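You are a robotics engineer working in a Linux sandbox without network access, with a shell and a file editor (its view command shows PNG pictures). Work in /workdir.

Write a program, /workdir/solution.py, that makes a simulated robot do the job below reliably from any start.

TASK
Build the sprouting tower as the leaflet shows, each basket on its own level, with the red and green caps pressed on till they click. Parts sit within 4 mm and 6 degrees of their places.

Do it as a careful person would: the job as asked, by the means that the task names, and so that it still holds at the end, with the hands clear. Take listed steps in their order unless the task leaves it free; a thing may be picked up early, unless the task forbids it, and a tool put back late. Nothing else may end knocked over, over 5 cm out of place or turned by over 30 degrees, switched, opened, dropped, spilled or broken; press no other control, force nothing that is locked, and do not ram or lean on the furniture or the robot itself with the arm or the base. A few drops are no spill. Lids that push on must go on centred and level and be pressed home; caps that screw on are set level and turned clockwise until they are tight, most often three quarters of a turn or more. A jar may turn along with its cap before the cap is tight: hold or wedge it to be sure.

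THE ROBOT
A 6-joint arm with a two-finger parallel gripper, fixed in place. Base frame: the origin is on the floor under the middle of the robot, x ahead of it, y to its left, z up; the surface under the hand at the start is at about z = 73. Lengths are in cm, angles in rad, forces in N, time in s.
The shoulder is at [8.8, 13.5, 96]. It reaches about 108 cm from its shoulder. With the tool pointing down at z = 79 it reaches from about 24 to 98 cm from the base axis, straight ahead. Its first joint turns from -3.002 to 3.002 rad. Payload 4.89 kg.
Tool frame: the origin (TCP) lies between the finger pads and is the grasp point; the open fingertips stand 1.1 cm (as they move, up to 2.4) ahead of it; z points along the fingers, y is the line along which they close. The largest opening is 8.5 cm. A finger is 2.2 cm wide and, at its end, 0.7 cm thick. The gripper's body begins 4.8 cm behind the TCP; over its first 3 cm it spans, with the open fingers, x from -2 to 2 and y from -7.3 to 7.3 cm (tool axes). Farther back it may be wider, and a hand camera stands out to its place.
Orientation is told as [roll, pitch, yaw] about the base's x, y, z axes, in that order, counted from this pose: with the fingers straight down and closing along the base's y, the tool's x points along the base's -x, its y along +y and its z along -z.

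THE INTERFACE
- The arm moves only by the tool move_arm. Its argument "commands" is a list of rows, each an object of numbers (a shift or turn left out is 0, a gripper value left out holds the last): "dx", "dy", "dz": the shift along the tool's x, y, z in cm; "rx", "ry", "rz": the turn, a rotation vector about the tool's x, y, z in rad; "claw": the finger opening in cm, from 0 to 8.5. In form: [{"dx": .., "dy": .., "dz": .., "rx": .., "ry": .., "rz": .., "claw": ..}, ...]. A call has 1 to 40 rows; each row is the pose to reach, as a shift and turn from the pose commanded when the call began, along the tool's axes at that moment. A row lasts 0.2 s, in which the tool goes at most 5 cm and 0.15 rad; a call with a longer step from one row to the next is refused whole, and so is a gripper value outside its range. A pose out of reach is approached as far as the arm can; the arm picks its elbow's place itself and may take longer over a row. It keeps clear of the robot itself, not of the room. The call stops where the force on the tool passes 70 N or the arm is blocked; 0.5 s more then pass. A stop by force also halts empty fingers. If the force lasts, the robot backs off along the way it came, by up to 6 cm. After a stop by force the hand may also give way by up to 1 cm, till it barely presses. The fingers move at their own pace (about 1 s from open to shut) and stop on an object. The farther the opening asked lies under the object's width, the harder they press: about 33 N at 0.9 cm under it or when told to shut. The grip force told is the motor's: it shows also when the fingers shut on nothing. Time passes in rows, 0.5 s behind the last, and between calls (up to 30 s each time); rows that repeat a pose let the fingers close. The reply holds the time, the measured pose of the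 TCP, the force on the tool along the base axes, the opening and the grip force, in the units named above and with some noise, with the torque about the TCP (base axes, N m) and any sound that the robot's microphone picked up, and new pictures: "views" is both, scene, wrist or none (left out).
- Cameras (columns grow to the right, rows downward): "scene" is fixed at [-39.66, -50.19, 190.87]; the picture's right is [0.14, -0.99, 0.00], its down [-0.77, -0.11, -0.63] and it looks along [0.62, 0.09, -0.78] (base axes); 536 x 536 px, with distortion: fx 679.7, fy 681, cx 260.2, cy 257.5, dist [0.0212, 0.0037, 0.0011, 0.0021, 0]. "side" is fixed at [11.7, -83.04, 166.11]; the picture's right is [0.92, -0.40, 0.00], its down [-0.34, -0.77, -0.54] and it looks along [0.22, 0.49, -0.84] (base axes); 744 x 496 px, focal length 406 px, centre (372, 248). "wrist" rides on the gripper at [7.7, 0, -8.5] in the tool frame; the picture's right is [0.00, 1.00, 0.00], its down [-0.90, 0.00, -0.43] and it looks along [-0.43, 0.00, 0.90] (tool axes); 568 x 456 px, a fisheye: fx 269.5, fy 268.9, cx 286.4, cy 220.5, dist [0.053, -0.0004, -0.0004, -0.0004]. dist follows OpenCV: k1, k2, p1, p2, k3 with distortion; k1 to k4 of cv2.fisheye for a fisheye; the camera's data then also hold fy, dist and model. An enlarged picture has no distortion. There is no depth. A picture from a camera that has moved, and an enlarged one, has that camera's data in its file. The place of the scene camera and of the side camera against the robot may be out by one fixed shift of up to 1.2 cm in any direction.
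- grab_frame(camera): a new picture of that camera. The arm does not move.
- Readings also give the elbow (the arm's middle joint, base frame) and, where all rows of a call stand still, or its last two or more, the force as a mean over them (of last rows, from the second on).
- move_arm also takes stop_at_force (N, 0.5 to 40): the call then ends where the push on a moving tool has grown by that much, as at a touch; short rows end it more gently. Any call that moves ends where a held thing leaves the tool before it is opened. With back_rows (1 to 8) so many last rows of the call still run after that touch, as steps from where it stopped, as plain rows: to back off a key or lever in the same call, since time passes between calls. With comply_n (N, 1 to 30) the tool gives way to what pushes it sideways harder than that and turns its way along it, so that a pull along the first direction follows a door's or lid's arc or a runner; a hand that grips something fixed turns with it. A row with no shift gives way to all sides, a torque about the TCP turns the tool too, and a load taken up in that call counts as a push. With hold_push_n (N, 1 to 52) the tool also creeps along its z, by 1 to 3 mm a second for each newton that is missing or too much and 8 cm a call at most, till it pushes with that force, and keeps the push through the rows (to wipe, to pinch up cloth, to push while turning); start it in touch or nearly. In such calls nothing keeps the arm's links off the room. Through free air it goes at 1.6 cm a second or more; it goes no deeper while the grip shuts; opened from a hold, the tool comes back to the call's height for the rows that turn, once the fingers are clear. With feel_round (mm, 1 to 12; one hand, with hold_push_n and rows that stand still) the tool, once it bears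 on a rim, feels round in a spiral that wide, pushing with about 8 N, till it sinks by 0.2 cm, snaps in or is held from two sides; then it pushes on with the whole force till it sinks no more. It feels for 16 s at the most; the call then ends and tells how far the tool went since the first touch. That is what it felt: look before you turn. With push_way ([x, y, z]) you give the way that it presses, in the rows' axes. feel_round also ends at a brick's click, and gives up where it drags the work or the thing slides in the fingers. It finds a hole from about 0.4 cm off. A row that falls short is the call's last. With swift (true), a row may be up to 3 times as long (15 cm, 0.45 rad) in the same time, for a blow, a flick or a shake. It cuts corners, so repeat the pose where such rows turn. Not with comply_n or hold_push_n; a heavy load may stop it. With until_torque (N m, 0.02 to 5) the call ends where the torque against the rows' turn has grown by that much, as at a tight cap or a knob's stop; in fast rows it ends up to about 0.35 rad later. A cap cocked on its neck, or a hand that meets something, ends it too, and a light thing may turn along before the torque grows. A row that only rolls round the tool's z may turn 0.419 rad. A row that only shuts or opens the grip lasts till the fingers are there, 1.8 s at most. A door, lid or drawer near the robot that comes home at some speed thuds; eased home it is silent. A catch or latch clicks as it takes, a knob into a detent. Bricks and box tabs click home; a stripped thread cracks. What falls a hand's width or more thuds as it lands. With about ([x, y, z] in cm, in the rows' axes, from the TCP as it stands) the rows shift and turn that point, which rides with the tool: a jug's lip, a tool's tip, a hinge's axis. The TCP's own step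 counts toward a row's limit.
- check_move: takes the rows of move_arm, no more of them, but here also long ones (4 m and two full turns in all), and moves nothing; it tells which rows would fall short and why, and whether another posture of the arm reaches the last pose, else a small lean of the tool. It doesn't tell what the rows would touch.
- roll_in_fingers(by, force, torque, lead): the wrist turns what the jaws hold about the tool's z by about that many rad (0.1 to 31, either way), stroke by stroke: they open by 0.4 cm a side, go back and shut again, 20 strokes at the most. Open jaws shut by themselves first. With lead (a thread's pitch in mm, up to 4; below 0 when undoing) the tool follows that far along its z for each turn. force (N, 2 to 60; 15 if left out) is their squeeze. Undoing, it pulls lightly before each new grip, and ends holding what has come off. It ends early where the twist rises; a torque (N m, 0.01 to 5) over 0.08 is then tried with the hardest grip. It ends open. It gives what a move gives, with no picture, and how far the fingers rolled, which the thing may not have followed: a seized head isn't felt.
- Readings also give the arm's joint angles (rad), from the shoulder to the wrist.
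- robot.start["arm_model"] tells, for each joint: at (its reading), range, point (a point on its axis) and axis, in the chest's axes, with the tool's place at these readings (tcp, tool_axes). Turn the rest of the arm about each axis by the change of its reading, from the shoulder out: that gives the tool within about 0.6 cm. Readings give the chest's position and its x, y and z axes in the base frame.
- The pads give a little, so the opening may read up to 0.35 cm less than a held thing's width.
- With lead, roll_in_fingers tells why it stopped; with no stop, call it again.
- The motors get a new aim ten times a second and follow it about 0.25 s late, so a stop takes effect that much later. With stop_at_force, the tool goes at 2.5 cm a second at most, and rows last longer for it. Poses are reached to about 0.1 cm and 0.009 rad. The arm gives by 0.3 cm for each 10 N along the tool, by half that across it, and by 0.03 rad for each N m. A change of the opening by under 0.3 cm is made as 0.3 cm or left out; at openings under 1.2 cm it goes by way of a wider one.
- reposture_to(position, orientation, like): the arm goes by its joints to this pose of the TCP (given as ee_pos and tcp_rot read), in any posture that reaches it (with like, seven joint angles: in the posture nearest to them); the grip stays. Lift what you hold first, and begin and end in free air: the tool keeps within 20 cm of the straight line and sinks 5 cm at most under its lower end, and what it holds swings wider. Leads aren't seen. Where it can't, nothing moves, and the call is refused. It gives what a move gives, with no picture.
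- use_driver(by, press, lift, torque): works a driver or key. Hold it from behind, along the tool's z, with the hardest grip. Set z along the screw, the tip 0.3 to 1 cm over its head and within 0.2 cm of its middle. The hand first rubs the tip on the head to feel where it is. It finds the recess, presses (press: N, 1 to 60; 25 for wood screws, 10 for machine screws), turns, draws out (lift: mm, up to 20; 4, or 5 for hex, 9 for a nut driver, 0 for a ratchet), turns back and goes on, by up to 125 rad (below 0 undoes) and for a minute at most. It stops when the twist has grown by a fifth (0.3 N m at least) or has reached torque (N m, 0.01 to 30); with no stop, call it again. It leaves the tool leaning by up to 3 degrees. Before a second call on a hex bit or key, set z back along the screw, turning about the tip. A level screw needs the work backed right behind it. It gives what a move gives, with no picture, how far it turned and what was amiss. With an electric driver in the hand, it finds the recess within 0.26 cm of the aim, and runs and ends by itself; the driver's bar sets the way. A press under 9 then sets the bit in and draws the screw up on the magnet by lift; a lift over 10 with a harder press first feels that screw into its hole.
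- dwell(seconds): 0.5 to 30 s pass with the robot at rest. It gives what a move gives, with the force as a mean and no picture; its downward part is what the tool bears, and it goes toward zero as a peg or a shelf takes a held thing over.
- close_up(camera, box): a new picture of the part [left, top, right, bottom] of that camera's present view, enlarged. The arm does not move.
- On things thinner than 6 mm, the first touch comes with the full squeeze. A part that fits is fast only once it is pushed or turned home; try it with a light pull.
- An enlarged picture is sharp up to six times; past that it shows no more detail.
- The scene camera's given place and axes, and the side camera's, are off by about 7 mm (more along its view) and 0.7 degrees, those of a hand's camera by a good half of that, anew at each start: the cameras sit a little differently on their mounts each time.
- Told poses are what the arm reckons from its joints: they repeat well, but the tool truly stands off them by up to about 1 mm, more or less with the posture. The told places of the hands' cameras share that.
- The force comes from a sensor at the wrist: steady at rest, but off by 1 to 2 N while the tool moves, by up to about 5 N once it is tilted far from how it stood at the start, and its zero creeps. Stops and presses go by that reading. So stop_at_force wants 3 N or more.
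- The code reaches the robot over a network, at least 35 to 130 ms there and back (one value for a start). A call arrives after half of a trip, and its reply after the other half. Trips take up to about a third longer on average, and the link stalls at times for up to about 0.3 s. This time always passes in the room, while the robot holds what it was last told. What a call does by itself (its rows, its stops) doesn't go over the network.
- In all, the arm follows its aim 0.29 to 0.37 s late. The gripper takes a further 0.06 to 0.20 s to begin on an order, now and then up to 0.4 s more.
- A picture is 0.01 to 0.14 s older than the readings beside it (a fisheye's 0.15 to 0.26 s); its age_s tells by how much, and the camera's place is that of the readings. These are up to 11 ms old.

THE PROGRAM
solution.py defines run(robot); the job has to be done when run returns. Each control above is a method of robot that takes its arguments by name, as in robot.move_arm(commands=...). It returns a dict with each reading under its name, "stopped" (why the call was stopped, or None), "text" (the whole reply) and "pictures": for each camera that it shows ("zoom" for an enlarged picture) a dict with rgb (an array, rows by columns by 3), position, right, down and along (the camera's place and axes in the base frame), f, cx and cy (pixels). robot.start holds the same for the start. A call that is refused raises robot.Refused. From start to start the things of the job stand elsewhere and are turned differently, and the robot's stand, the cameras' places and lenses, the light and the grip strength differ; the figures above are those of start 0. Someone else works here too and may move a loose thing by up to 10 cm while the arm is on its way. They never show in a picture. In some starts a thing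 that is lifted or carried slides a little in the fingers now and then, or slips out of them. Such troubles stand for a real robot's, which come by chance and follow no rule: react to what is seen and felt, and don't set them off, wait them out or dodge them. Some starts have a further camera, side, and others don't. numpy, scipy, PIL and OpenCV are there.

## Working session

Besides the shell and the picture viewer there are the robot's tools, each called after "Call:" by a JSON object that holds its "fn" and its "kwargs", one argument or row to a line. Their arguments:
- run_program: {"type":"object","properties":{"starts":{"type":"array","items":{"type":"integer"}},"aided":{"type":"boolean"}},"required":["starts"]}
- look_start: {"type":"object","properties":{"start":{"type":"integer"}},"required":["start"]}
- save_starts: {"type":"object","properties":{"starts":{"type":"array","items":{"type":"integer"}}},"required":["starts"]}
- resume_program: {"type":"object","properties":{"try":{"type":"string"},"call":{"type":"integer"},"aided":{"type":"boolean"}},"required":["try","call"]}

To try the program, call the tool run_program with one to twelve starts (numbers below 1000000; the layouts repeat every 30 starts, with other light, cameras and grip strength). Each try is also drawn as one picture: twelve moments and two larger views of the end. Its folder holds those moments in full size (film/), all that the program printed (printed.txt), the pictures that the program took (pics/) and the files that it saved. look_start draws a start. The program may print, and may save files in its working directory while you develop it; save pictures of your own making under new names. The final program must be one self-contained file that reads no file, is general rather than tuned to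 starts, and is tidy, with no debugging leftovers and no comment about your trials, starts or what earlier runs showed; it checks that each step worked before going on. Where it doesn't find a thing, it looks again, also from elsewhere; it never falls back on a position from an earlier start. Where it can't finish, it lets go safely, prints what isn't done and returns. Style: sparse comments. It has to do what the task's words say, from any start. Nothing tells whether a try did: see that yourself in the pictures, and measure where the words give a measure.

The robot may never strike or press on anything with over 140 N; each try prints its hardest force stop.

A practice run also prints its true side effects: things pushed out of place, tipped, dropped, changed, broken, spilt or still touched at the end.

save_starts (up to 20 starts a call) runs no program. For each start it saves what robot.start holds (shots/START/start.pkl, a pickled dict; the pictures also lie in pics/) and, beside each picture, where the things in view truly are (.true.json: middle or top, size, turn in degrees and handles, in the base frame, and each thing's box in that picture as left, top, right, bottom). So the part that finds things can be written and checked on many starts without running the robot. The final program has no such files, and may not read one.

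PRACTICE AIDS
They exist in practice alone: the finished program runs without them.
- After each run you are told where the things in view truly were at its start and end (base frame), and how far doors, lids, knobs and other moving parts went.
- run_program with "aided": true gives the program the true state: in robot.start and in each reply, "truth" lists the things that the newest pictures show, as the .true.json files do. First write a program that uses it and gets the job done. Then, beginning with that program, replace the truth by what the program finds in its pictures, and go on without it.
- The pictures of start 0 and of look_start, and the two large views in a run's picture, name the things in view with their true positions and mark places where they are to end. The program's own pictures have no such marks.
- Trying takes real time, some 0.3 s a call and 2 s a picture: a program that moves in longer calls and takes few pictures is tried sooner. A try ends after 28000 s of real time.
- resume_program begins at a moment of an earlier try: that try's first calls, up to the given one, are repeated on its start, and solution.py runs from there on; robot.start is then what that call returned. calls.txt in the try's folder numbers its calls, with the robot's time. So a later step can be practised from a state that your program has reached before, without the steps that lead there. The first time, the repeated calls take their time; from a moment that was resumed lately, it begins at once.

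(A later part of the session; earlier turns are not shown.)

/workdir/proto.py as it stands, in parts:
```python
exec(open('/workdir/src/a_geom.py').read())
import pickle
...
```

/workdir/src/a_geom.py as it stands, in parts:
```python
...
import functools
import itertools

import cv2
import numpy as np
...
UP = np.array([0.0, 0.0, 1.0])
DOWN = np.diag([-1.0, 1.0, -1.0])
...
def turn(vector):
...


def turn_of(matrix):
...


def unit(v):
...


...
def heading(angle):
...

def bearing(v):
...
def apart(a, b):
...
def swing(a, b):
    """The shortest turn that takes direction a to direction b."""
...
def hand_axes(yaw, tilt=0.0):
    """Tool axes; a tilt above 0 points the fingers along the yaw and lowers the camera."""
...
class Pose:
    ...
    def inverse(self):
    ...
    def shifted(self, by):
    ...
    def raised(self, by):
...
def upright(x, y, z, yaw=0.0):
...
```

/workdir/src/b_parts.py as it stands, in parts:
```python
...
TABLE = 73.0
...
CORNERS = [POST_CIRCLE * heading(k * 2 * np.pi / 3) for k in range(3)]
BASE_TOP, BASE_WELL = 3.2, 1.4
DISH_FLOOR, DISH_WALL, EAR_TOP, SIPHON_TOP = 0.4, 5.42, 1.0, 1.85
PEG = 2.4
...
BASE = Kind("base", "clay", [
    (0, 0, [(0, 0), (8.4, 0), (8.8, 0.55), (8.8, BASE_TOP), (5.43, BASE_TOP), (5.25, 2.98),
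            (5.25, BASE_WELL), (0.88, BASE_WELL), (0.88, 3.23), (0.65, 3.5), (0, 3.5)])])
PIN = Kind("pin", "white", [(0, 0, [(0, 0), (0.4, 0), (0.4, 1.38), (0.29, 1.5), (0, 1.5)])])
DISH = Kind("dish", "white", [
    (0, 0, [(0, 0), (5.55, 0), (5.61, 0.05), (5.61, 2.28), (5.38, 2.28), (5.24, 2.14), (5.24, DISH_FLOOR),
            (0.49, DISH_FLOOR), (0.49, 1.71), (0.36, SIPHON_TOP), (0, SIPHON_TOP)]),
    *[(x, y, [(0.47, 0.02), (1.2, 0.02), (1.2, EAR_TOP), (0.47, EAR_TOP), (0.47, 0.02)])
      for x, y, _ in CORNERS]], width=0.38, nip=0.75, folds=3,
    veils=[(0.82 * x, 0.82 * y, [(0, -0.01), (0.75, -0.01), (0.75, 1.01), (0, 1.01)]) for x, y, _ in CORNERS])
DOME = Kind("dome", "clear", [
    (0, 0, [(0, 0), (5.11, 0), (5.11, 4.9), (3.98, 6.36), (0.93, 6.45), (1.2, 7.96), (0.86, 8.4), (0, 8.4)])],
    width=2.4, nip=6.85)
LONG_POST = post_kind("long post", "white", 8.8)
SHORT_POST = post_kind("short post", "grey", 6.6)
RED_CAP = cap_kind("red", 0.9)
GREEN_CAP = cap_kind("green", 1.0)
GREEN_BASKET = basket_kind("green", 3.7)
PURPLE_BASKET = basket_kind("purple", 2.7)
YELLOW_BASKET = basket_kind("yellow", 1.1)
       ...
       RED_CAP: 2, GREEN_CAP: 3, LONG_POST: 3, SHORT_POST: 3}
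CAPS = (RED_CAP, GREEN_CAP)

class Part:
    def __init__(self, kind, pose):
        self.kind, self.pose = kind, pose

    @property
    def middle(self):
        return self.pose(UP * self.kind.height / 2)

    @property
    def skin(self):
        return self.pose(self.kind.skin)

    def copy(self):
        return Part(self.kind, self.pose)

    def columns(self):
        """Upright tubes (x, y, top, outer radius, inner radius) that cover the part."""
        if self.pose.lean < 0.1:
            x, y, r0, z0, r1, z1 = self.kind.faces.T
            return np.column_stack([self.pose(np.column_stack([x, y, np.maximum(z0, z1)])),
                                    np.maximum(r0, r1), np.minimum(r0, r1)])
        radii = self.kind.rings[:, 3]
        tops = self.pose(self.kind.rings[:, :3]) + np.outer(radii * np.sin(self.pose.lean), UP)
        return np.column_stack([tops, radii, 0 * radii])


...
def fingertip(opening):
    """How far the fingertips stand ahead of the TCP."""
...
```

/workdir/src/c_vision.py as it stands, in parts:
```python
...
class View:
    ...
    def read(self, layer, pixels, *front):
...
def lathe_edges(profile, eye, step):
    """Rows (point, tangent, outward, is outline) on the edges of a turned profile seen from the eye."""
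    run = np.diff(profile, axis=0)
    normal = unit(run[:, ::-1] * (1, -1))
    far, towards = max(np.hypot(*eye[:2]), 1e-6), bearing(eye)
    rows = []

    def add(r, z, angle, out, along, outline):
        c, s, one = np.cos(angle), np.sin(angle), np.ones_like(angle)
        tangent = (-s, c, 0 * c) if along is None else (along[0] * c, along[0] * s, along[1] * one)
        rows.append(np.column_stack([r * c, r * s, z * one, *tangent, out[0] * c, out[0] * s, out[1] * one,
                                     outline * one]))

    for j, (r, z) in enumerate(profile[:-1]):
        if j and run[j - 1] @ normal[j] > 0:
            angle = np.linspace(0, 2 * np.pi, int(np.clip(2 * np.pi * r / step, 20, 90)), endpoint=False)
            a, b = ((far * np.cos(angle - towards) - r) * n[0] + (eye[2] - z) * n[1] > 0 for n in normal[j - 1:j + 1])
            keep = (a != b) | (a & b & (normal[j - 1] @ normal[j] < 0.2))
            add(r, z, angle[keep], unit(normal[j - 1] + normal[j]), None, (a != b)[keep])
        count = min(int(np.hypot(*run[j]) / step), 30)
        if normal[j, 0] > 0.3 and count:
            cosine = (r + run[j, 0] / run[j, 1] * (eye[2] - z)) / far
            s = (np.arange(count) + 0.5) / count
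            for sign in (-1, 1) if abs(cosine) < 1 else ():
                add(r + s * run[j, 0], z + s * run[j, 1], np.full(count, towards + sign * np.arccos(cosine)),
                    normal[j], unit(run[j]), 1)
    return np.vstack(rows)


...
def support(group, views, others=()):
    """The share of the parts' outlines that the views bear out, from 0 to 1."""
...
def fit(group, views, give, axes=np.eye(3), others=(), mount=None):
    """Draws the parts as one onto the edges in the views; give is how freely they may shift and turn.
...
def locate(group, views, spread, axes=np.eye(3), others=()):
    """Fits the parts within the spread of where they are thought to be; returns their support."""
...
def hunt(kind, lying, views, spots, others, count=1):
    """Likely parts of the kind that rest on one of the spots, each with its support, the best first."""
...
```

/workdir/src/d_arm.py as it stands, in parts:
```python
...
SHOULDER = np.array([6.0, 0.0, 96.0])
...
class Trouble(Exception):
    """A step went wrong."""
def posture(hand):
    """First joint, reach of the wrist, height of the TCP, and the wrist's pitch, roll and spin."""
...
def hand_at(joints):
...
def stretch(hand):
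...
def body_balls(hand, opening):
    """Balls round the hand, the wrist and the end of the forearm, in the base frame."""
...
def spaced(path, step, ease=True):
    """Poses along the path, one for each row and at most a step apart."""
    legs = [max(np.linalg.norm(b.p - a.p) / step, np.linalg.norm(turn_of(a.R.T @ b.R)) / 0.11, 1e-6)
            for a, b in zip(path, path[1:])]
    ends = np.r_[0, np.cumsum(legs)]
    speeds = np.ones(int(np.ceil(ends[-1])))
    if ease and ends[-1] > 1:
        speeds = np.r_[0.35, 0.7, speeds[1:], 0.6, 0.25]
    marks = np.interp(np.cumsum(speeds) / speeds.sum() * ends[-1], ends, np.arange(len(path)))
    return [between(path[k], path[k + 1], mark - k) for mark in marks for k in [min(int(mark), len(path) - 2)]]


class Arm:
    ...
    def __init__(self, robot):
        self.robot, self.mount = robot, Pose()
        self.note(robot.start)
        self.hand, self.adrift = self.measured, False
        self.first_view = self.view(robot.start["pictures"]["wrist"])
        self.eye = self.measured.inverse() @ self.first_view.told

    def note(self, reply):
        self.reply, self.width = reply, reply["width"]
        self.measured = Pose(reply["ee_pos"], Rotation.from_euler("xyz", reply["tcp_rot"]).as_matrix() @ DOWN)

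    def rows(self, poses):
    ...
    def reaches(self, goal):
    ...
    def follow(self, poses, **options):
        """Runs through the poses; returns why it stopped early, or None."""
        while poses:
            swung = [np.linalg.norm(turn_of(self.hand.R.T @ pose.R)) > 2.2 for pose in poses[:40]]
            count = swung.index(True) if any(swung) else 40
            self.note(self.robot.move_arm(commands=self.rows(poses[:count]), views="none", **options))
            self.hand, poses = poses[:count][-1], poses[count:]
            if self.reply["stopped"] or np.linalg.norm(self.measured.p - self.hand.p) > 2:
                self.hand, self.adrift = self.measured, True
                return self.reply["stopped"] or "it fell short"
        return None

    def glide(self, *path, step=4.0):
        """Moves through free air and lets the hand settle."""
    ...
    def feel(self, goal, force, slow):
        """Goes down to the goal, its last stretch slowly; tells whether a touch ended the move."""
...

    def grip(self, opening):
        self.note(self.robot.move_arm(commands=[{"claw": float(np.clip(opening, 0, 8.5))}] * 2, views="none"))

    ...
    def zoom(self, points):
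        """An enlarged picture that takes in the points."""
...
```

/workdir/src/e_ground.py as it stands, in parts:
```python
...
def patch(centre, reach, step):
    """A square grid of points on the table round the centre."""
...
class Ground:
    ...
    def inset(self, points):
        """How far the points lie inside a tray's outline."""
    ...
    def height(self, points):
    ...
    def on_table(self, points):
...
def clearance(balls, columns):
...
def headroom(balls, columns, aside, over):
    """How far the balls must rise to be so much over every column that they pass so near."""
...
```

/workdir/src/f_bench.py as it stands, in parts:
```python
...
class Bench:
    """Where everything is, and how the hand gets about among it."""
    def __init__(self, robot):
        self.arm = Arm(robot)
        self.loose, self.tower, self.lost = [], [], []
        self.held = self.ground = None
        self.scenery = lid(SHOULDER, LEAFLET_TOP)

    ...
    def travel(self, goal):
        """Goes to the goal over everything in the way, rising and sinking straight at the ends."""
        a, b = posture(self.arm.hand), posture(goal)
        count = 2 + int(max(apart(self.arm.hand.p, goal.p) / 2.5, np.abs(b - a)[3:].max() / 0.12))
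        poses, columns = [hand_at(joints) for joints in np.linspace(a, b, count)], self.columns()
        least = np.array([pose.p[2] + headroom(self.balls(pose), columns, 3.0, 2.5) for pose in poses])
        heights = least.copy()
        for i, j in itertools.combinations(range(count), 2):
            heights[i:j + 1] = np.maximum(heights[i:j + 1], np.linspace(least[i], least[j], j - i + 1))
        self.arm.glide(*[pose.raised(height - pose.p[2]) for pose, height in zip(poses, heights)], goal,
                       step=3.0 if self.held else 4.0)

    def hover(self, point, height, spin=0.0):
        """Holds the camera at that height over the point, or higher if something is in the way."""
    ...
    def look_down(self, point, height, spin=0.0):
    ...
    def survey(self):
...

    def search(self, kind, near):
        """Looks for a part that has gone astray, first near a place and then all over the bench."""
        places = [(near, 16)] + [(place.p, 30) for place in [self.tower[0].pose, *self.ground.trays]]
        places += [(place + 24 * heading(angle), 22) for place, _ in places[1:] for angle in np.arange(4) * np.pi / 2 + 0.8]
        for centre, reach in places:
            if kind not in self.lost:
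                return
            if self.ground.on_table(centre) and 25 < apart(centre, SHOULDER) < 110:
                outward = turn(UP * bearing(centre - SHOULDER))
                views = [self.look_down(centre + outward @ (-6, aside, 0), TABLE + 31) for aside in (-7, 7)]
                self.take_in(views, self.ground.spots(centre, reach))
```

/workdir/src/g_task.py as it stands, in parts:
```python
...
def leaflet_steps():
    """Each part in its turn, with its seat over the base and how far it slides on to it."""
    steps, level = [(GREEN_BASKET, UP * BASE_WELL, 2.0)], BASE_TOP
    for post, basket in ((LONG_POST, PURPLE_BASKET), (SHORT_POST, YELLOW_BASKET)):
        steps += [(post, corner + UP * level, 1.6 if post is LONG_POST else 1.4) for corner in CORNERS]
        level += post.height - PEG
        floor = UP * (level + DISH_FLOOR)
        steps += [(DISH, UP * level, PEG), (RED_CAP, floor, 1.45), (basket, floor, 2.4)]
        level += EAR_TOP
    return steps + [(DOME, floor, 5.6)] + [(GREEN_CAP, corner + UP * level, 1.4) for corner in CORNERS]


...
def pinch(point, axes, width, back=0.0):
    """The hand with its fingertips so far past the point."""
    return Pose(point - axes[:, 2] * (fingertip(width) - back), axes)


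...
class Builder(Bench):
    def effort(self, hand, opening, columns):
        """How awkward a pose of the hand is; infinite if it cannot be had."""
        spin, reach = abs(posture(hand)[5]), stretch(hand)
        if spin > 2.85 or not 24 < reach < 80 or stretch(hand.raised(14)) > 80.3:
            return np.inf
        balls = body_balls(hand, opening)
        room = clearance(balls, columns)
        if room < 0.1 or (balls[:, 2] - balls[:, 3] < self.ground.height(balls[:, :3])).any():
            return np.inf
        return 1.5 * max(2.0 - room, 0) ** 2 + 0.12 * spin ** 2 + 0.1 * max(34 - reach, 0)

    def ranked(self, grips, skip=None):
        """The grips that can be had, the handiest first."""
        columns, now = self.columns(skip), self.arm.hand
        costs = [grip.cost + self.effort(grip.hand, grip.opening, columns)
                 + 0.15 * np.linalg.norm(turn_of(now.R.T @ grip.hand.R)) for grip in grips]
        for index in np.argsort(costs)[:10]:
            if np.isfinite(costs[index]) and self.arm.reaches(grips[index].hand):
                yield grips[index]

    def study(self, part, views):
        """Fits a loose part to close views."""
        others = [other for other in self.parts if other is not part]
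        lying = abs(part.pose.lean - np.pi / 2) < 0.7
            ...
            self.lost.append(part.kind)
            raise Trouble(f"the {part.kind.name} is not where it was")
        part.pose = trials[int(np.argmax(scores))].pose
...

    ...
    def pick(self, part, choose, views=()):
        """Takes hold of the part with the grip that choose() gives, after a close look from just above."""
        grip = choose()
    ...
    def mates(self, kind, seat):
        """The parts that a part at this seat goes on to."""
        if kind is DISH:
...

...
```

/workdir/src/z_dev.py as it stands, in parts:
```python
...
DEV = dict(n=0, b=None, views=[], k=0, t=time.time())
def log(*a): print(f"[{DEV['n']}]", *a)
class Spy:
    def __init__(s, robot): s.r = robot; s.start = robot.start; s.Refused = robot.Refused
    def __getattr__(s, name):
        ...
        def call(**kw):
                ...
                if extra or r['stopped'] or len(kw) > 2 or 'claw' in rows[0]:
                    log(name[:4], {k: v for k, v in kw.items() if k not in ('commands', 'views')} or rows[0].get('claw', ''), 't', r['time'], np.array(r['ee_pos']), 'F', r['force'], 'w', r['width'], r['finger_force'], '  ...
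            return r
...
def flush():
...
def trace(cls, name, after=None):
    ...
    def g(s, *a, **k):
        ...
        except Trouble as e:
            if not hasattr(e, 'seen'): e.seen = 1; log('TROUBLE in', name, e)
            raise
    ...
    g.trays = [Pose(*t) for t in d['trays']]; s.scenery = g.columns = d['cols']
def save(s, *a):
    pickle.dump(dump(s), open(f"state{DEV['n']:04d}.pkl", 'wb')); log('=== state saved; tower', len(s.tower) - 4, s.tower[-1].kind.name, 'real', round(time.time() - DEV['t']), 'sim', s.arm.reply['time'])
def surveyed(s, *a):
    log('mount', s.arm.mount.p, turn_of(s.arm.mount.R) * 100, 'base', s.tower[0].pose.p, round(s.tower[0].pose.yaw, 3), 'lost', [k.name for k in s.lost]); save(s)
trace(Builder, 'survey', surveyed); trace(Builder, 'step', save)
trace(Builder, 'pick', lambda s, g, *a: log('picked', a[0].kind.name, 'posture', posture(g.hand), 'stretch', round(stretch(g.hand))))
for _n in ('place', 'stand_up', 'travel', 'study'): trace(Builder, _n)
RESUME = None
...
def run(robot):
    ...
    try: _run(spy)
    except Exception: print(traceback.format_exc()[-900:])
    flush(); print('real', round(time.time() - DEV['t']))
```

```bash
cd /workdir && python - <<'EOF'
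s=open('src/b_parts.py').read()
s=s.replace("(8.8, 0.55), (8.8, BASE_TOP)","(8.8, 0.55), (8.79, BASE_TOP)")
s=s.replace("(5.61, 2.28), (5.38, 2.28), (5.24, 2.14)","(5.61, 2.2), (5.38, 2.2), (5.24, 2.06)")
s=s.replace("(5.11, 4.9), (3.98, 6.36)","(5.11, 4.9), (4.83, 5.265), (4.545, 5.63), (3.98, 6.36)")
open('src/b_parts.py','w').write(s)

s=open('src/c_vision.py').read()
s=s.replace("if j and run[j - 1] @ normal[j] > 0:","if j and run[j - 1] @ normal[j] > 0.01:")
open('src/c_vision.py','w').write(s)

s=open('src/a_geom.py').read()
s=s.replace('''    @property
    def axis(self):''','''    def angle_to(self, other):
        return float(np.linalg.norm(turn_of(self.R.T @ other.R)))

    def near(self, other, distance, angle):
        return np.linalg.norm(self.p - other.p) < distance and self.angle_to(other) < angle

    @property
    def axis(self):''')
open('src/a_geom.py','w').write(s)

s=open('src/d_arm.py').read()
s=s.replace("np.linalg.norm(turn_of(a.R.T @ b.R)) / 0.11","a.angle_to(b) / 0.11")
s=s.replace("np.linalg.norm(turn_of(self.hand.R.T @ pose.R)) > 2.2","self.hand.angle_to(pose) > 2.2")
s=s.replace("self.robot, self.mount = robot, Pose()","self.robot, self.mount, self.clicks = robot, Pose(), 0")
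s=s.replace('''        self.reply, self.width = reply, reply["width"]
''','''        self.reply, self.width = reply, reply["width"]
        self.clicks += bool(re.search(r"heard:.*(snap|click)", reply["text"]))
''')
s=s.replace('''    def grip(self, opening):
''','''    def push(self, force, **options):
        """Pushes down from where the hand is with that force."""
        self.follow([self.hand] * 8, hold_push_n=force, push_way=(-UP @ self.hand.R).tolist(), **options)
        self.hand, self.adrift = self.measured, True

    def grip(self, opening):
''')
open('src/d_arm.py','w').write(s)
s=open('src/a_geom.py').read()
s=s.replace("import itertools\n","import itertools\nimport re\n")
open('src/a_geom.py','w').write(s)

s=open('src/f_bench.py').read()
s=s.replace('''        poses, columns = [hand_at(joints) for joints in np.linspace(a, b, count)], self.columns()
''','''        poses, columns = [hand_at(joints) for joints in np.linspace(a, b, count)], self.columns()
        if not self.held:
            columns = np.vstack([columns] + [(*part.middle[:2], part.skin[:, 2].max(), 9, 0) for part in self.loose])
''')
s=s.replace('''        self.held = self.ground = None
''','''        self.held = self.ground = self.lost_at = None
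''')
s=s[:s.index("    def search(self")]+'''    def lose(self, part):
        self.lost.append(part.kind)
        self.lost_at = part.middle

    def two_views(self, centre):
        outward = turn(UP * bearing(centre - SHOULDER))
        return [self.look_down(centre + outward @ (-6, aside, 0), TABLE + 31) for aside in (-7, 7)]

    def search(self, kind):
        """Looks for a part that has gone astray, first where it went and then all over the bench."""
        places = [(place.p, 30) for place in [*self.ground.trays, self.tower[0].pose]]
        places += [(place + 24 * heading(angle), 22) for place, _ in places for angle in np.arange(4) * np.pi / 2 + 0.8]
        for centre, reach in places if self.lost_at is None else [(self.lost_at, 20)] + places:
            if kind in self.lost and self.ground.on_table(centre) and 25 < apart(centre, SHOULDER) < 110:
                self.take_in(self.two_views(centre), self.ground.spots(centre, reach))

    def find_tower(self):
        """Finds the tower again when it is not where it was."""
        base = self.tower[0]
        views = self.two_views(base.pose.p)
        trials = [[part.copy() for part in self.tower]]
        if locate(trials[0], views, [1.0, 1.0, 0, 0, 0, 0.15]) < 0.6:
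            for _, hit in hunt(BASE, False, views, patch(base.pose.p, 14, 0.6).reshape(-1, 3), [])[:1]:
                for yaw in np.arange(-1.04, 1.05, 0.025):
                    moved = upright(*hit.pose.p[:2], TABLE, base.pose.yaw + yaw) @ base.pose.inverse()
                    trials.append([Part(part.kind, moved @ part.pose) for part in self.tower])
        best = max(trials, key=lambda group: support(group, views))
        fit(best, views, [0.3, 0.3, 0, 0, 0, 0.05])
        if support(best, views) < 0.5:
            raise Trouble("the tower is not seen")
        self.tower = best


'''
open('src/f_bench.py','w').write(s)
EOF
cat > src/g_hands.py <<'EOF'
# ---------------------------------------------------------------- taking and putting down

YAWS = np.arange(24) * np.pi / 12
LYING = np.pi / 2


class Grip:
    """A pose of the hand with the width between its fingers, and the opening that frees them."""

    def __init__(self, hand, width, cost=0.0, spare=1.6):
        self.hand, self.width, self.cost, self.opening = hand, width, cost, width + spare


def pinch(point, axes, width, past=0.0):
    """The hand with its fingertips so far past the point."""
    return Pose(point - axes[:, 2] * (fingertip(width) - past), axes)


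def upright_grips(part):
    kind, pose = part.kind, part.pose
    if kind is DISH:
        return [Grip(pinch(pose(DISH_WALL * heading(side) + UP * kind.nip), hand_axes(pose.yaw + side + flip), kind.width),
                     kind.width, 2 - spare, spare)
                for side in np.pi * np.array([1 / 3, 1, 5 / 3]) for flip in (-LYING, LYING) for spare in (1.6, 1.0)]
    tilts = (0, 0.2, 0.35, 0.5, -0.25) if kind in POSTS else (0,)
    return [Grip(pinch(pose(UP * (kind.nip + 1.2)), hand_axes(yaw, tilt), kind.width, 1.2), kind.width, 5 * abs(tilt))
            for yaw in YAWS for tilt in tilts]


def turning_grips(part):
    """Grips on a slender part that does not stand on its foot; the tilted ones can turn it a quarter."""
    kind, toward = part.kind, bearing(-part.pose.axis)
    if part.pose.lean > 2.4:
        return [Grip(pinch(part.middle + UP * 0.3, hand_axes(yaw, tilt), kind.width, 0.5), kind.width)
                for yaw in YAWS for tilt in (-0.75, 0.75)]
    grips = []
    for tilt, flip, spare in itertools.product((0, 0.55, 0.7, 0.85, 0.95), (0, 1), (1.6, 0.9)):
        axes = hand_axes(toward + np.pi, -tilt) if flip else hand_axes(toward, tilt)
        along = 0.2 + 1.1 * np.cos(tilt) if kind in CAPS else kind.nip + 0.3
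        tips = part.pose(UP * along) + UP * (0.25 + 1.1 * np.sin(tilt) - kind.radius)
        grips.append(Grip(pinch(tips, axes, kind.width), kind.width, 2 - spare, spare))
    if kind in CAPS:
        grips += [Grip(pinch(part.middle + UP * lift, hand_axes(toward + flip, tilt), kind.height), kind.height,
                       4 - spare + abs(tilt) + 2 * lift, spare)
                  for flip in (-LYING, LYING) for tilt in (0, -0.3, 0.3) for lift in (-0.6, -0.2, 0.15) for spare in (1.6, 0.9)]
    return grips


def resting_grips(held, width, spots, lean):
    """Poses of the hand that put the held part down on the spots, with about that lean."""
    tilts = np.array(sorted(np.linspace(-1.1, 1.1, 111), key=abs))
    misses = np.array([abs((Pose(R=hand_axes(0, tilt)) @ held.pose).lean - lean) for tilt in tilts])
    grips = []
    for allowed in (0.03, 0.13) if held.kind in CAPS else (0.03,):
        for tilt, yaw in itertools.product(tilts[misses < allowed][:1], YAWS[::2]):
            axes = hand_axes(yaw, tilt)
            part = Part(held.kind, Pose(R=axes) @ held.pose)
            foot = np.r_[part.middle[:2], part.skin[:, 2].min()]
            grips += [Grip(Pose(spot - foot, axes), width, 8 * allowed + 0.3 * k, 1.0) for k, spot in enumerate(spots)]
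    return grips


def first(options, trouble):
    for option in options:
        return option
    raise Trouble(trouble)


class Handler(Bench):
    def __init__(self, robot):
        super().__init__(robot)
        self.failures, self.held_width = [], 0.0

    def effort(self, hand, opening, columns):
        """How awkward a pose of the hand is; infinite if it cannot be had."""
        spin, reach = abs(posture(hand)[5]), stretch(hand)
        if spin > 2.85 or not 24 < reach < 80 or stretch(hand.raised(14)) > 80.3:
            return np.inf
        balls = body_balls(hand, opening)
        room = clearance(balls, columns)
        if room < 0.1 or (balls[:, 2] - balls[:, 3] < self.ground.height(balls[:, :3])).any():
            return np.inf
        return (1.5 * max(2.0 - room, 0) ** 2 + 0.12 * spin ** 2 + 0.1 * max(34 - reach, 0)
                + 0.15 * hand.angle_to(self.arm.hand) + sum(2.0 for tried in self.failures if tried.near(hand, 2, 0.5)))

    def ranked(self, grips, skip=None):
        """The grips that can be had, the handiest first."""
        columns = self.columns(skip)
        costs = [grip.cost + self.effort(grip.hand, grip.opening, columns) for grip in grips]
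        for index in np.argsort(costs)[:24]:
            if np.isfinite(costs[index]) and self.arm.reaches(grips[index].hand):
                yield grips[index]

    def study(self, part, views):
        """Fits a loose part to close views; a cap is tried both ways round."""
        others = [other for other in self.parts if other is not part]
        lying = abs(part.pose.lean - LYING) < 0.7
        trials = [part.copy()]
        if part.kind in CAPS:
            trials.append(Part(part.kind, part.pose @ Pose(UP * part.kind.height, DOWN)))
        spin = 0.4 if lying else 0.1 if part.kind.folds else 0
        scores = [locate([trial], views, [0.7, 0.7, 0.3, 0, 0, spin], others=others) for trial in trials]
        if max(scores) < 0.55:
            self.loose.remove(part)
            self.lose(part)
            raise Trouble(f"the {part.kind.name} is not where it was")
        part.pose = trials[int(np.argmax(scores))].pose
        sunk, ray = self.ground.height(part.middle) - part.skin[:, 2].min(), part.middle - views[-1].pose.p
        if abs(sunk) < 0.35:
            part.pose = part.pose.shifted(ray * sunk / ray[2])

    def just_above(self, hand, opening, part):
        hand = hand.raised(2)
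        return hand.raised(headroom(body_balls(hand, opening), part.columns(), 2.0, 1.5))

    def pick(self, part, choose, views=()):
        """Takes hold of the part with the grip that choose() gives, after a close look from just above."""
        grip, name = choose(), part.kind.name
        for _ in range(4):
            above, before = self.just_above(grip.hand, grip.opening, part), part.middle
            self.arm.grip(grip.opening)
            self.travel(above)
            self.refresh()
            if apart(before, part.middle) < 1:
                self.study(part, [*views, self.arm.zoom(part.skin)])
            grip, views = choose(), ()
            if apart(grip.hand.p, above.p) < 0.9 and above.angle_to(grip.hand) < 0.3:
                break
        else:
            raise Trouble(f"the {name} does not hold still")
        if abs(grip.opening - self.arm.width) > 0.3:
            self.arm.grip(grip.opening)
        self.arm.glide(grip.hand.raised(above.p[2] - grip.hand.p[2]))
        self.failures.append(grip.hand)
        if self.arm.feel(grip.hand, 5, 0.8) and self.arm.hand.p[2] > grip.hand.p[2] + 0.35:
            raise Trouble(f"the fingers met something over the {name}")
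        self.arm.grip(grip.width - 0.9)
        if not max(grip.width - 0.45, 0.15) < self.arm.width < grip.width + 0.35:
            self.arm.grip(grip.opening)
            raise Trouble(f"the fingers missed the {name}")
        self.failures.pop()
        self.loose.remove(part)
        self.held, self.held_width = Part(part.kind, self.arm.measured.inverse() @ part.pose), self.arm.width
        self.arm.glide(self.arm.hand.raised(3))

    def in_hand(self):
        """The held part, in the base frame."""
        return Part(self.held.kind, self.arm.measured @ self.held.pose)

    def check_hold(self, view):
        """Finds how the part sits in the fingers, where it may have slid."""
        best, score = None, 0.0
        for spread in ([0.3, 0.15, 0.3, 0.01, 0.04, 0], [0.9, 0.15, 1.3, 0.02, 0.35, 0]):
            if score < 0.8:
                part = self.in_hand()
                spread[5] = 0.03 if part.kind.folds else 0
                trial = locate([part], [view], spread, self.arm.measured.R, self.tower)
                best, score = (part, trial) if trial > score + 0.03 else (best, score)
        if score < 0.5:
            raise Trouble(f"the {self.held.kind.name} is not seen in the hand")
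        self.held.pose = self.arm.measured.inverse() @ best.pose

    def let_go(self):
        part = self.in_hand()
        self.arm.grip(self.held_width + 1.0)
        self.held = None
        self.arm.glide(self.just_above(self.arm.hand, self.arm.width, part), step=2.0)
        return part

    def clear_spots(self, part):
        """Places on the trays with much room for the part, the best first."""
        spots = self.ground.spots(self.tower[0].pose.p, self.ground.REACH, 2.0)
        spots = spots[self.ground.inset(spots) > part.kind.radius + 3]
        columns = np.vstack([other.columns() for other in self.parts if other is not part])
        room = (np.hypot(*(spots[:, None] - columns[:, :3]).T[:2]) - columns[:, 3:4]).min(0) - part.kind.radius
        merit = (np.minimum(room, 8) - 0.15 * np.abs(np.hypot(*(spots - SHOULDER).T[:2]) - 60)
                 - 0.12 * np.hypot(*(spots - part.middle).T[:2]))
        chosen = []
        for index in np.argsort(-merit):
            if room[index] > 2.5 and len(chosen) < 5 and all(apart(spots[index], other) > 7 for other in chosen):
                chosen.append(spots[index])
        return chosen

    def rests_for(self, held, width, spots, leans, skip=None):
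        for lean in leans:
            yield from self.ranked(resting_grips(held, width, spots, lean), skip)

    def put_down(self):
        """Puts the held part on a clear spot, on its foot if the grip allows."""
        spots, name = self.clear_spots(self.in_hand()), self.held.kind.name
        for look in (True, False):
            hand = first(self.rests_for(self.held, self.held_width, spots, (0, LYING)), f"no room for the {name}").hand
            self.travel(hand.raised(3))
            if look:
                before = self.held.pose
                self.check_hold(self.arm.zoom(self.in_hand().skin))
                if before.near(self.held.pose, 0.4, 0.05):
                    break
        self.arm.feel(hand.raised(-0.3), 4, 1.1)
        part = self.let_go()
        if part.pose.lean < 0.3:
            part.pose = upright(*part.middle[:2], self.ground.height(part.middle), part.pose.yaw)
        self.loose.append(part)
        return part

    def turn_up(self, part):
        """Gets a part a step nearer to standing: on to its foot, or else on to a spot with more room."""
        self.hover(part.middle - 2 * unit((part.middle - SHOULDER) * (1, 1, 0)), TABLE + 17 + part.kind.height / 2)
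        self.refresh()
        views = [self.arm.zoom(part.skin)]
        self.study(part, views)
        if part.pose.lean < 0.3:
            return part
        spots = self.clear_spots(part)

        def choose():
            return first((grip for lean in (0, LYING) for grip in self.ranked(turning_grips(part), part)
                          if any(self.rests_for(Part(part.kind, grip.hand.inverse() @ part.pose), grip.width, spots, [lean], part))),
                         f"the {part.kind.name} cannot be taken")

        self.pick(part, choose, views)
        return self.put_down()

    def fetch(self, kind):
        """Takes a part of this kind upright."""
        self.search(kind)
        part = first(sorted((part for part in self.loose if part.kind is kind),
                            key=lambda part: (part.pose.lean > 0.3, apart(part.middle, SHOULDER))), f"no {kind.name} is found")
        for _ in range(4):
            if part.pose.lean > 0.3:
                part = self.turn_up(part)

        def choose():
            grips = upright_grips(part) if part.pose.lean < 0.3 else []
            return first(self.ranked(grips, part), f"the {kind.name} cannot be taken")

        self.pick(part, choose)


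EOF
rm src/g_task.py; cat > src/h_task.py <<'EOF'
# ---------------------------------------------------------------- the job

def leaflet_steps():
    """Each part in its turn, with its seat over the base and how far it slides on to it."""
    steps, level = [(GREEN_BASKET, UP * BASE_WELL, 2.1)], BASE_TOP
    for post, basket in ((LONG_POST, PURPLE_BASKET), (SHORT_POST, YELLOW_BASKET)):
        steps += [(post, corner + UP * level, 1.5) for corner in CORNERS]
        level += post.height - PEG
        floor = UP * (level + DISH_FLOOR)
        steps += [(DISH, UP * level, PEG), (RED_CAP, floor, 1.5), (basket, floor, 2.4)]
        level += EAR_TOP
    return steps + [(DOME, floor, 5.6)] + [(GREEN_CAP, corner + UP * level, 1.4) for corner in CORNERS]


class Builder(Handler):
    def mates(self, kind, seat):
        """The parts that a part at this seat goes on to."""
        if kind is DISH:
            return self.tower[-3:]
        return [[part for part in self.tower if part.kind in (BASE, PIN, DISH, *POSTS) and apart(part.pose.p, seat.p) < 1][-1]]

    def seat_grip(self, offset):
        base, kind = self.tower[0].pose, self.held.kind
        grips = []
        for yaw in np.arange(3) * 2 * np.pi / 3 if kind.folds else YAWS:
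            hand = base @ upright(*offset, yaw) @ self.held.pose.inverse()
            grips.append(Grip(hand, self.held_width, 0.15 * max(9 - apart(hand(self.arm.eye.p), base.p), 0), 1.0))
        return first(self.ranked(grips), f"the hand has no room at the seat of the {kind.name}")

    def line_up(self, offset, depth):
        """Brings the held part over its seat, and returns that seat as seen from there."""
        kind = self.held.kind
        for _ in range(3):
            hand, before = self.seat_grip(offset).hand, self.held.pose
            seat = hand @ before
            away = 0 if kind.slender else 3 * unit((seat.p - hand(self.arm.eye.p)) * (1, 1, 0))
            self.travel(hand.shifted(UP * (depth + (2.6 if kind.slender else 2.0)) + away))
            part, mates = self.in_hand(), self.mates(kind, seat)
            near = np.vstack([mate.skin for mate in mates])
            near = near[(near[:, 2] > seat.p[2] - 1.2) & (np.hypot(*(near - seat.p).T[:2]) < (6 if kind is RED_CAP else kind.radius + 5))]
            view = self.arm.zoom(np.vstack([part.skin[part.skin[:, 2] < part.pose.p[2] + 7], near]))
            self.check_hold(view)
            if not before.near(self.held.pose, 1.0, 0.08):
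                continue
            part, copies = self.in_hand(), [mate.copy() for mate in mates]
            others = [part] + [other for other in self.tower if other not in mates]
            if locate(copies, [view], [0.3, 0.3, 0, 0, 0, 0.02 if kind is DISH else 0], others=others) < 0.45:
                self.find_tower()
                continue
            seat = copies[0].pose @ mates[0].pose.inverse() @ seat
            return seat if kind.folds else Pose(seat.p, swing(part.pose.axis, UP) @ part.pose.R)
        raise Trouble(f"the {kind.name} could not be lined up with its seat")

    def sits(self, part):
        """Whether a picture shows the part at that place."""
        seen = part.copy()
        spread = [0.3, 0.3, 0.3, 0.05, 0.05, 0.05 if part.kind.folds else 0]
        score = locate([seen], [self.arm.zoom(part.skin)], spread, others=self.tower)
        return score > 0.45 and np.linalg.norm(seen.skin - part.skin, axis=1).max() < 0.55

    def place(self, offset, depth):
        kind = self.held.kind
        seat = self.line_up(offset, depth)
        hand, clicks = seat @ self.held.pose.inverse(), self.arm.clicks
        self.arm.glide(hand.raised(depth + 2.0), hand.raised(depth + 0.6), step=1.5)
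        self.arm.feel(hand.raised(-0.7 if kind in CAPS else -0.3), 10 if kind in CAPS else 5, depth + 1.0)
        if self.arm.measured.p[2] > hand.p[2] + 0.5 and any(apart(tried.p, hand.p) < 3 for tried in self.failures):
            self.arm.push(8, feel_round=3)
        part = Part(kind, seat)
        if self.arm.measured.p[2] > hand.p[2] + 0.5 or not (kind.slender or self.sits(part)):
            self.failures.append(hand)
            self.arm.glide(self.arm.hand.raised(hand.p[2] + depth + 2.0 - self.arm.hand.p[2]), step=1.0)
            raise Trouble(f"the {kind.name} did not go on to its seat")
        self.let_go()
        if not self.sits(part):
            self.lose(part)
            raise Trouble(f"the {kind.name} did not stay on its seat")
        self.tower.append(Part(kind, self.tower[0].pose @ upright(*offset)))
        if kind in CAPS and self.arm.clicks == clicks:
            self.press(part)

    def press(self, cap):
        """Presses a cap home with the shut fingertips."""
        clicks, top = self.arm.clicks, cap.pose(UP * cap.kind.height)
        hand = first(self.ranked([Grip(pinch(top, hand_axes(yaw), 0), 0, spare=0) for yaw in YAWS], self.tower[-1]),
                     "the cap cannot be pressed").hand
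        self.arm.grip(0)
        self.travel(hand.raised(1.5))
        self.arm.feel(hand.raised(-0.4), 5, 1.2)
        for force in (22, 36, 52):
            if self.arm.clicks == clicks:
                self.arm.push(force)
        self.arm.glide(self.arm.hand.raised(5), step=1.5)
        if self.arm.clicks == clicks:
            raise Trouble(f"the {cap.kind.name} did not click")

    def recover(self):
        """Notes a part that has left the fingers, and gets the hand free."""
        self.arm.follow(spaced([self.arm.hand, self.arm.hand.raised(2)], 1.0))
        if self.held and self.arm.width < self.held_width - 0.22:
            self.lose(self.in_hand())
            self.held = None

    def step(self, kind, offset, depth):
        count, self.failures, setbacks = len(self.tower), [], 0
        for attempts_left in range(11, -1, -1):
            try:
                if self.held and (setbacks > 2 or self.in_hand().pose.lean > 0.6):
                    self.put_down()
                if not self.held:
                    setbacks = 0
                    self.fetch(kind)
                return self.place(offset, depth)
            except Trouble:
                if not attempts_left or len(self.tower) > count:
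                    raise
                setbacks += 1
                self.recover()

    def build(self):
        self.survey()
        for step in leaflet_steps():
            self.step(*step)
        self.arm.glide(self.arm.hand.raised(12))


def run(robot):
    Builder(robot).build()


EOF
python - <<'EOF'
s=open('/workdir/src/b_parts.py').read()
s=s.replace("CAPS = (RED_CAP, GREEN_CAP)","CAPS, POSTS = (RED_CAP, GREEN_CAP), (LONG_POST, SHORT_POST)")
open('/workdir/src/b_parts.py','w').write(s)
s=open('/workdir/src/z_dev.py').read()
s=s.replace('''def log(*a): print(f"[{DEV['n']}]", *a)''','''def log(*a):
    with open('log.txt', 'a') as f: print(f"[{DEV['n']}]", *a, file=f)
def shout(*a): log(*a); print(f"[{DEV['n']}]", *a)''')
s=s.replace("log('TROUBLE in', name, e)","shout('TROUBLE in', name, str(e)[:130])")
s=s.replace("for _n in ('place', 'stand_up', 'travel', 'study'): trace(Builder, _n)","""for _n in ('place', 'turn_up', 'travel', 'study', 'fetch', 'put_down', 'check_hold', 'line_up', 'press'): trace(Builder, _n)
trace(Builder, 'find_tower', lambda s, r: shout('found tower', s.tower[0].pose.p, round(s.tower[0].pose.yaw, 3)))
trace(Builder, 'lose', lambda s, r, p: shout('lost', p.kind.name, p.middle))
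trace(Builder, 'line_up', lambda s, r, *a: log('seat', r.p, 'hand z', round((r @ s.held.pose.inverse()).p[2], 2)))
_take = Bench.take_in
def take_in(s, views, spots, fallen=True):
    n = len(s.loose); _take(s, views, spots, fallen)
    if fallen: shout('took in', [(p.kind.name, p.middle.round(1).tolist(), round(p.pose.lean, 1)) for p in s.loose[n:]])
Bench.take_in = take_in
_refresh = Bench.refresh
def refresh(s):
    old = [p.middle for p in s.loose]; _refresh(s)
    for p, m in zip(s.loose, old):
        if apart(p.middle, m) > 0.01: shout('moved', p.kind.name, m, p.middle)
Bench.refresh = refresh""")
s=s.replace("lambda s, g, *a: log('picked', a[0].kind.name, 'posture', posture(g.hand), 'stretch', round(stretch(g.hand)))","lambda s, g, *a: log('picked', a[0].kind.name, 'posture', posture(s.arm.hand), 'stretch', round(stretch(s.arm.hand)))")
s=s.replace("' | '.join(extra)[:200])","' | '.join(extra).replace('the force on the tool changed by as much as was asked; the commanded pose now lies on the row\\'s line, as far along as the tool got', 'touch')[:260])")
s=s.replace("""    flush(); print('real', round(time.time() - DEV['t']))""","""    flush(); print('real', round(time.time() - DEV['t']), 'steps done', DEV.get('done'))""")
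s=s.replace("def save(s, *a):\n","def save(s, *a):\n    DEV['done'] = len(s.tower) - 4\n")
s=s.replace("print(traceback.format_exc()[-900:])","print(traceback.format_exc()[-500:]); log(traceback.format_exc())")
s=s.replace("""    log('mount',""","""    if s.lost: shout('not found', [k.name for k in s.lost])
    for p in s.loose: log('  ', p.kind.name, p.middle, round(bearing(p.pose.axis), 2) if p.pose.lean > 1 else '')
    log('mount',""")
open('/workdir/src/z_dev.py','w').write(s)
EOF
python build.py && python -c "from lib import *"
```

```text
(no output)
```

Call:
{"fn": "run_program", "kwargs": {
  "starts": [0,1]
}}

```text
start 0: the program ran to its end; ended at 918 s after 629 calls; force stops 0; side effects: none; picture: runs/008_start0/film.png
truly, at the start (base frame, cm): sprouting tower base middle [46.5, -30.9, 75.3], turned 13.0 degrees; wheatgrass basket middle [28.4, -71.6, 76.3], turned 178.0 degrees; long post middle [54.2, -9.8, 79.1], turned -133.0 degrees; long post middle [58.1, -13.6, 79.1], turned -133.0 degrees; long post middle [57.9, -5.8, 79.1], turned -133.0 degrees; sprouting dish middle [70.8, -0.8, 74.6], turned -133.0 degrees; red cabbage basket middle [29.2, -45.2, 76.3], turned 150.0 degrees; short post middle [88.8, -11.0, 78.0], turned -133.0 degrees; short post middle [84.9, -7.2, 78.0], turned -133.0 degrees; short post middle [85.1, -15.0, 78.0], turned -133.0 degrees; sprouting dish middle [72.7, -20.5, 74.6], turned -133.0 degrees; wheat grain basket middle [39.9, -57.7, 76.3], turned -136.0 degrees; clear dome middle [14.1, -51.3, 77.7], turned -61.0 degrees; siphon cap middle [14.3, -64.4, 74.4], turned 109.0 degrees; siphon cap middle [44.3, -48.5, 73.9], turned 35.0 degrees; post cap middle [9.9, -61.4,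 74.5], turned -124.0 degrees
truly, at the end (base frame, cm): sprouting tower base middle [46.5, -30.9, 75.3], turned 13.0 degrees; wheatgrass basket middle [46.5, -30.9, 77.2], turned 180.0 degrees; long post middle [44.9, -24.0, 81.8], turned -150.0 degrees; long post middle [53.3, -33.0, 81.8], turned 165.0 degrees; long post middle [41.3, -35.8, 81.8], turned -150.0 degrees; sprouting dish middle [47.8, -31.3, 86.1], turned -107.0 degrees; red cabbage basket middle [46.5, -30.9, 88.2], turned 164.0 degrees; short post middle [53.3, -33.0, 90.5], turned 106.0 degrees; short post middle [44.9, -24.0, 90.5], turned -150.0 degrees; short post middle [41.3, -35.8, 90.5], turned -135.0 degrees; sprouting dish middle [45.5, -31.8, 93.7], turned 133.0 degrees; wheat grain basket middle [46.5, -30.9, 95.8], turned -122.0 degrees; clear dome middle [46.5, -30.9, 97.2], turned -62.0 degrees; siphon cap middle [46.5, -30.9, 94.2], turned 127.0 degrees; siphon cap middle [46.6, -30.9, 86.6], turned -84.0 degrees; post cap middle [41.3, -35.8, 94.8], turned 28.0 degrees
[318] TROUBLE in place the dish did not go on to its seat
[475] TROUBLE in travel the arm stopped on its way: it fell short
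[492] TROUBLE in travel the arm stopped on its way: it fell short
[526] TROUBLE in travel the arm stopped on its way: it fell short
[589] TROUBLE in pick the green cap cannot be taken
[598] TROUBLE in pick the green cap cannot be taken
real 1366 steps done 17

start 1: the program ran to its end; ended at 1184 s after 678 calls; force stops 0; side effects: none; picture: runs/008_start1/film.png
truly, at the start (base frame, cm): sprouting tower base middle [44.3, -20.9, 75.3], turned 164.0 degrees; wheatgrass basket middle [25.1, -58.6, 76.3], turned -138.0 degrees; long post middle [52.0, 0.3, 79.1], turned -133.0 degrees; long post middle [56.1, -3.5, 79.1], turned -133.0 degrees; long post middle [55.8, 4.3, 79.1], turned -133.0 degrees; sprouting dish middle [68.5, 9.5, 74.6], turned -133.0 degrees; red cabbage basket middle [21.2, -31.8, 76.3], turned -102.0 degrees; short post middle [86.7, -0.5, 78.0], turned -133.0 degrees; short post middle [82.7, 3.2, 78.0], turned -133.0 degrees; short post middle [83.0, -4.6, 78.0], turned -133.0 degrees; sprouting dish middle [74.1, -11.3, 74.6], turned 150.0 degrees; wheat grain basket middle [35.2, -49.7, 76.3], turned -90.0 degrees; clear dome middle [11.6, -43.1, 77.7], turned -138.0 degrees; siphon cap middle [40.5, -41.9, 74.4], turned 58.0 degrees; siphon cap middle [18.9, -54.7, 74.4], turned 81.0 degrees; post cap middle [28.8, -42.2, 74.5], turned -20.0 degrees
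truly, at the end (base frame, cm): sprouting tower base middle [44.3, -20.9, 75.3], turned 164.0 degrees; wheatgrass basket middle [44.3, -20.9, 77.2], turned -139.0 degrees; long post middle [42.4, -27.7, 81.8], turned 20.0 degrees; long post middle [39.5, -15.7, 81.8], turned -127.0 degrees; long post middle [51.3, -19.2, 81.8], turned 164.0 degrees; sprouting dish middle [44.1, -22.2, 86.1], turned 163.0 degrees; red cabbage basket middle [44.6, -20.9, 88.2], turned -104.0 degrees; short post middle [36.2, -5.9, 73.9], turned -161.0 degrees; short post middle [51.3, -19.3, 90.5], turned -163.0 degrees; short post middle [39.5, -15.7, 90.5], turned -138.0 degrees; sprouting dish middle [74.1, -11.3, 74.6], turned 150.0 degrees; wheat grain basket middle [35.2, -49.7, 76.3], turned -90.0 degrees; clear dome middle [11.6, -43.1, 77.7], turned -138.0 degrees; siphon cap middle [44.4, -20.9, 86.6], turned 87.0 degrees; siphon cap middle [18.9, -54.7, 74.4], turned 81.0 degrees; post cap middle [28.8, -42.2, 74.5], turned -20.0 degrees
 TROUBLE in study the short post is not where it was
[467] took in []
[471] took in []
[475] took in []
[479] took in [('short post', [66.9, -12.6, 77.8], 0.0)]
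[484] lost short post [ 66.88 -12.59  77.85]
[484] TROUBLE in study the short post is not where it was
[489] took in []
[493] took in []
[497] took in []
[501] took in [('short post', [66.9, -12.7, 77.9], 0.0)]
[506] lost short post [ 66.92 -12.74  77.88]
[506] TROUBLE in study the short post is not where it was
[511] took in []
[515] took in []
[519] took in []
[523] took in [('short post', [66.5, -12.8, 78.1], 0.0)]
[527] moved short post [ 66.46 -12.77  78.15] [71.18 -7.23 77.85]
[532] lost short post [71.18 -7.23 77.85]
[532] TROUBLE in study the short post is not where it was
[537] took in []
[541] took in []
[545] took in []
[549] took in [('short post', [66.9, -12.7, 77.8], 0.0)]
[554] lost short post [ 66.89 -12.66  77.84]
[554] TROUBLE in study the short post is not where it was
[559] took in []
[563] took in []
[567] took in []
[571] took in []
[575] took in []
[579] took in []
[583] took in []
[587] took in [('short post', [57.9, -18.5, 74.0], 1.6)]
[604] found tower [ 44.37 -20.88  73.  ] 0.242
[618] lost short post [ 57.94 -18.51  73.98]
[618] TROUBLE in study the short post is not where it was
[623] took in []
[627] took in []
[631] took in []
[635] took in [('short post', [36.2, -5.9, 73.9], 1.6)]
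[638] TROUBLE in pick the short post cannot be taken
[642] TROUBLE in pick the short post cannot be taken
[646] TROUBLE in pick the short post cannot be taken
[650] TROUBLE in pick the short post cannot be taken
[654] TROUBLE in pick the short post cannot be taken
[658] TROUBLE in pick the short post cannot be taken
[662] TROUBLE in pick the short post cannot be taken
[666] TROUBLE in pick the short post cannot be taken
[670] TROUBLE in pick the short post cannot be taken
[674] TROUBLE in pick the short post cannot be taken
[678] TROUBLE in pick the short post cannot be taken
me = choose(), part.kind.name
                 ~~~~~~^^
  File "solution.py", line 1245, in choose
    return first((grip for lean in (0, LYING) for grip in self.ranked(turning_grips(part), part)
                  if any(self.rests_for(Part(part.kind, grip.hand.inverse() @ part.pose), grip.width, spots, [lean], part))),
                 f"the {part.kind.name} cannot be taken")
  File "solution.py", line 1094, in first
    raise Trouble(trouble)
<run_path>.Trouble: the short post cannot be taken

real 1510 steps done 9
```

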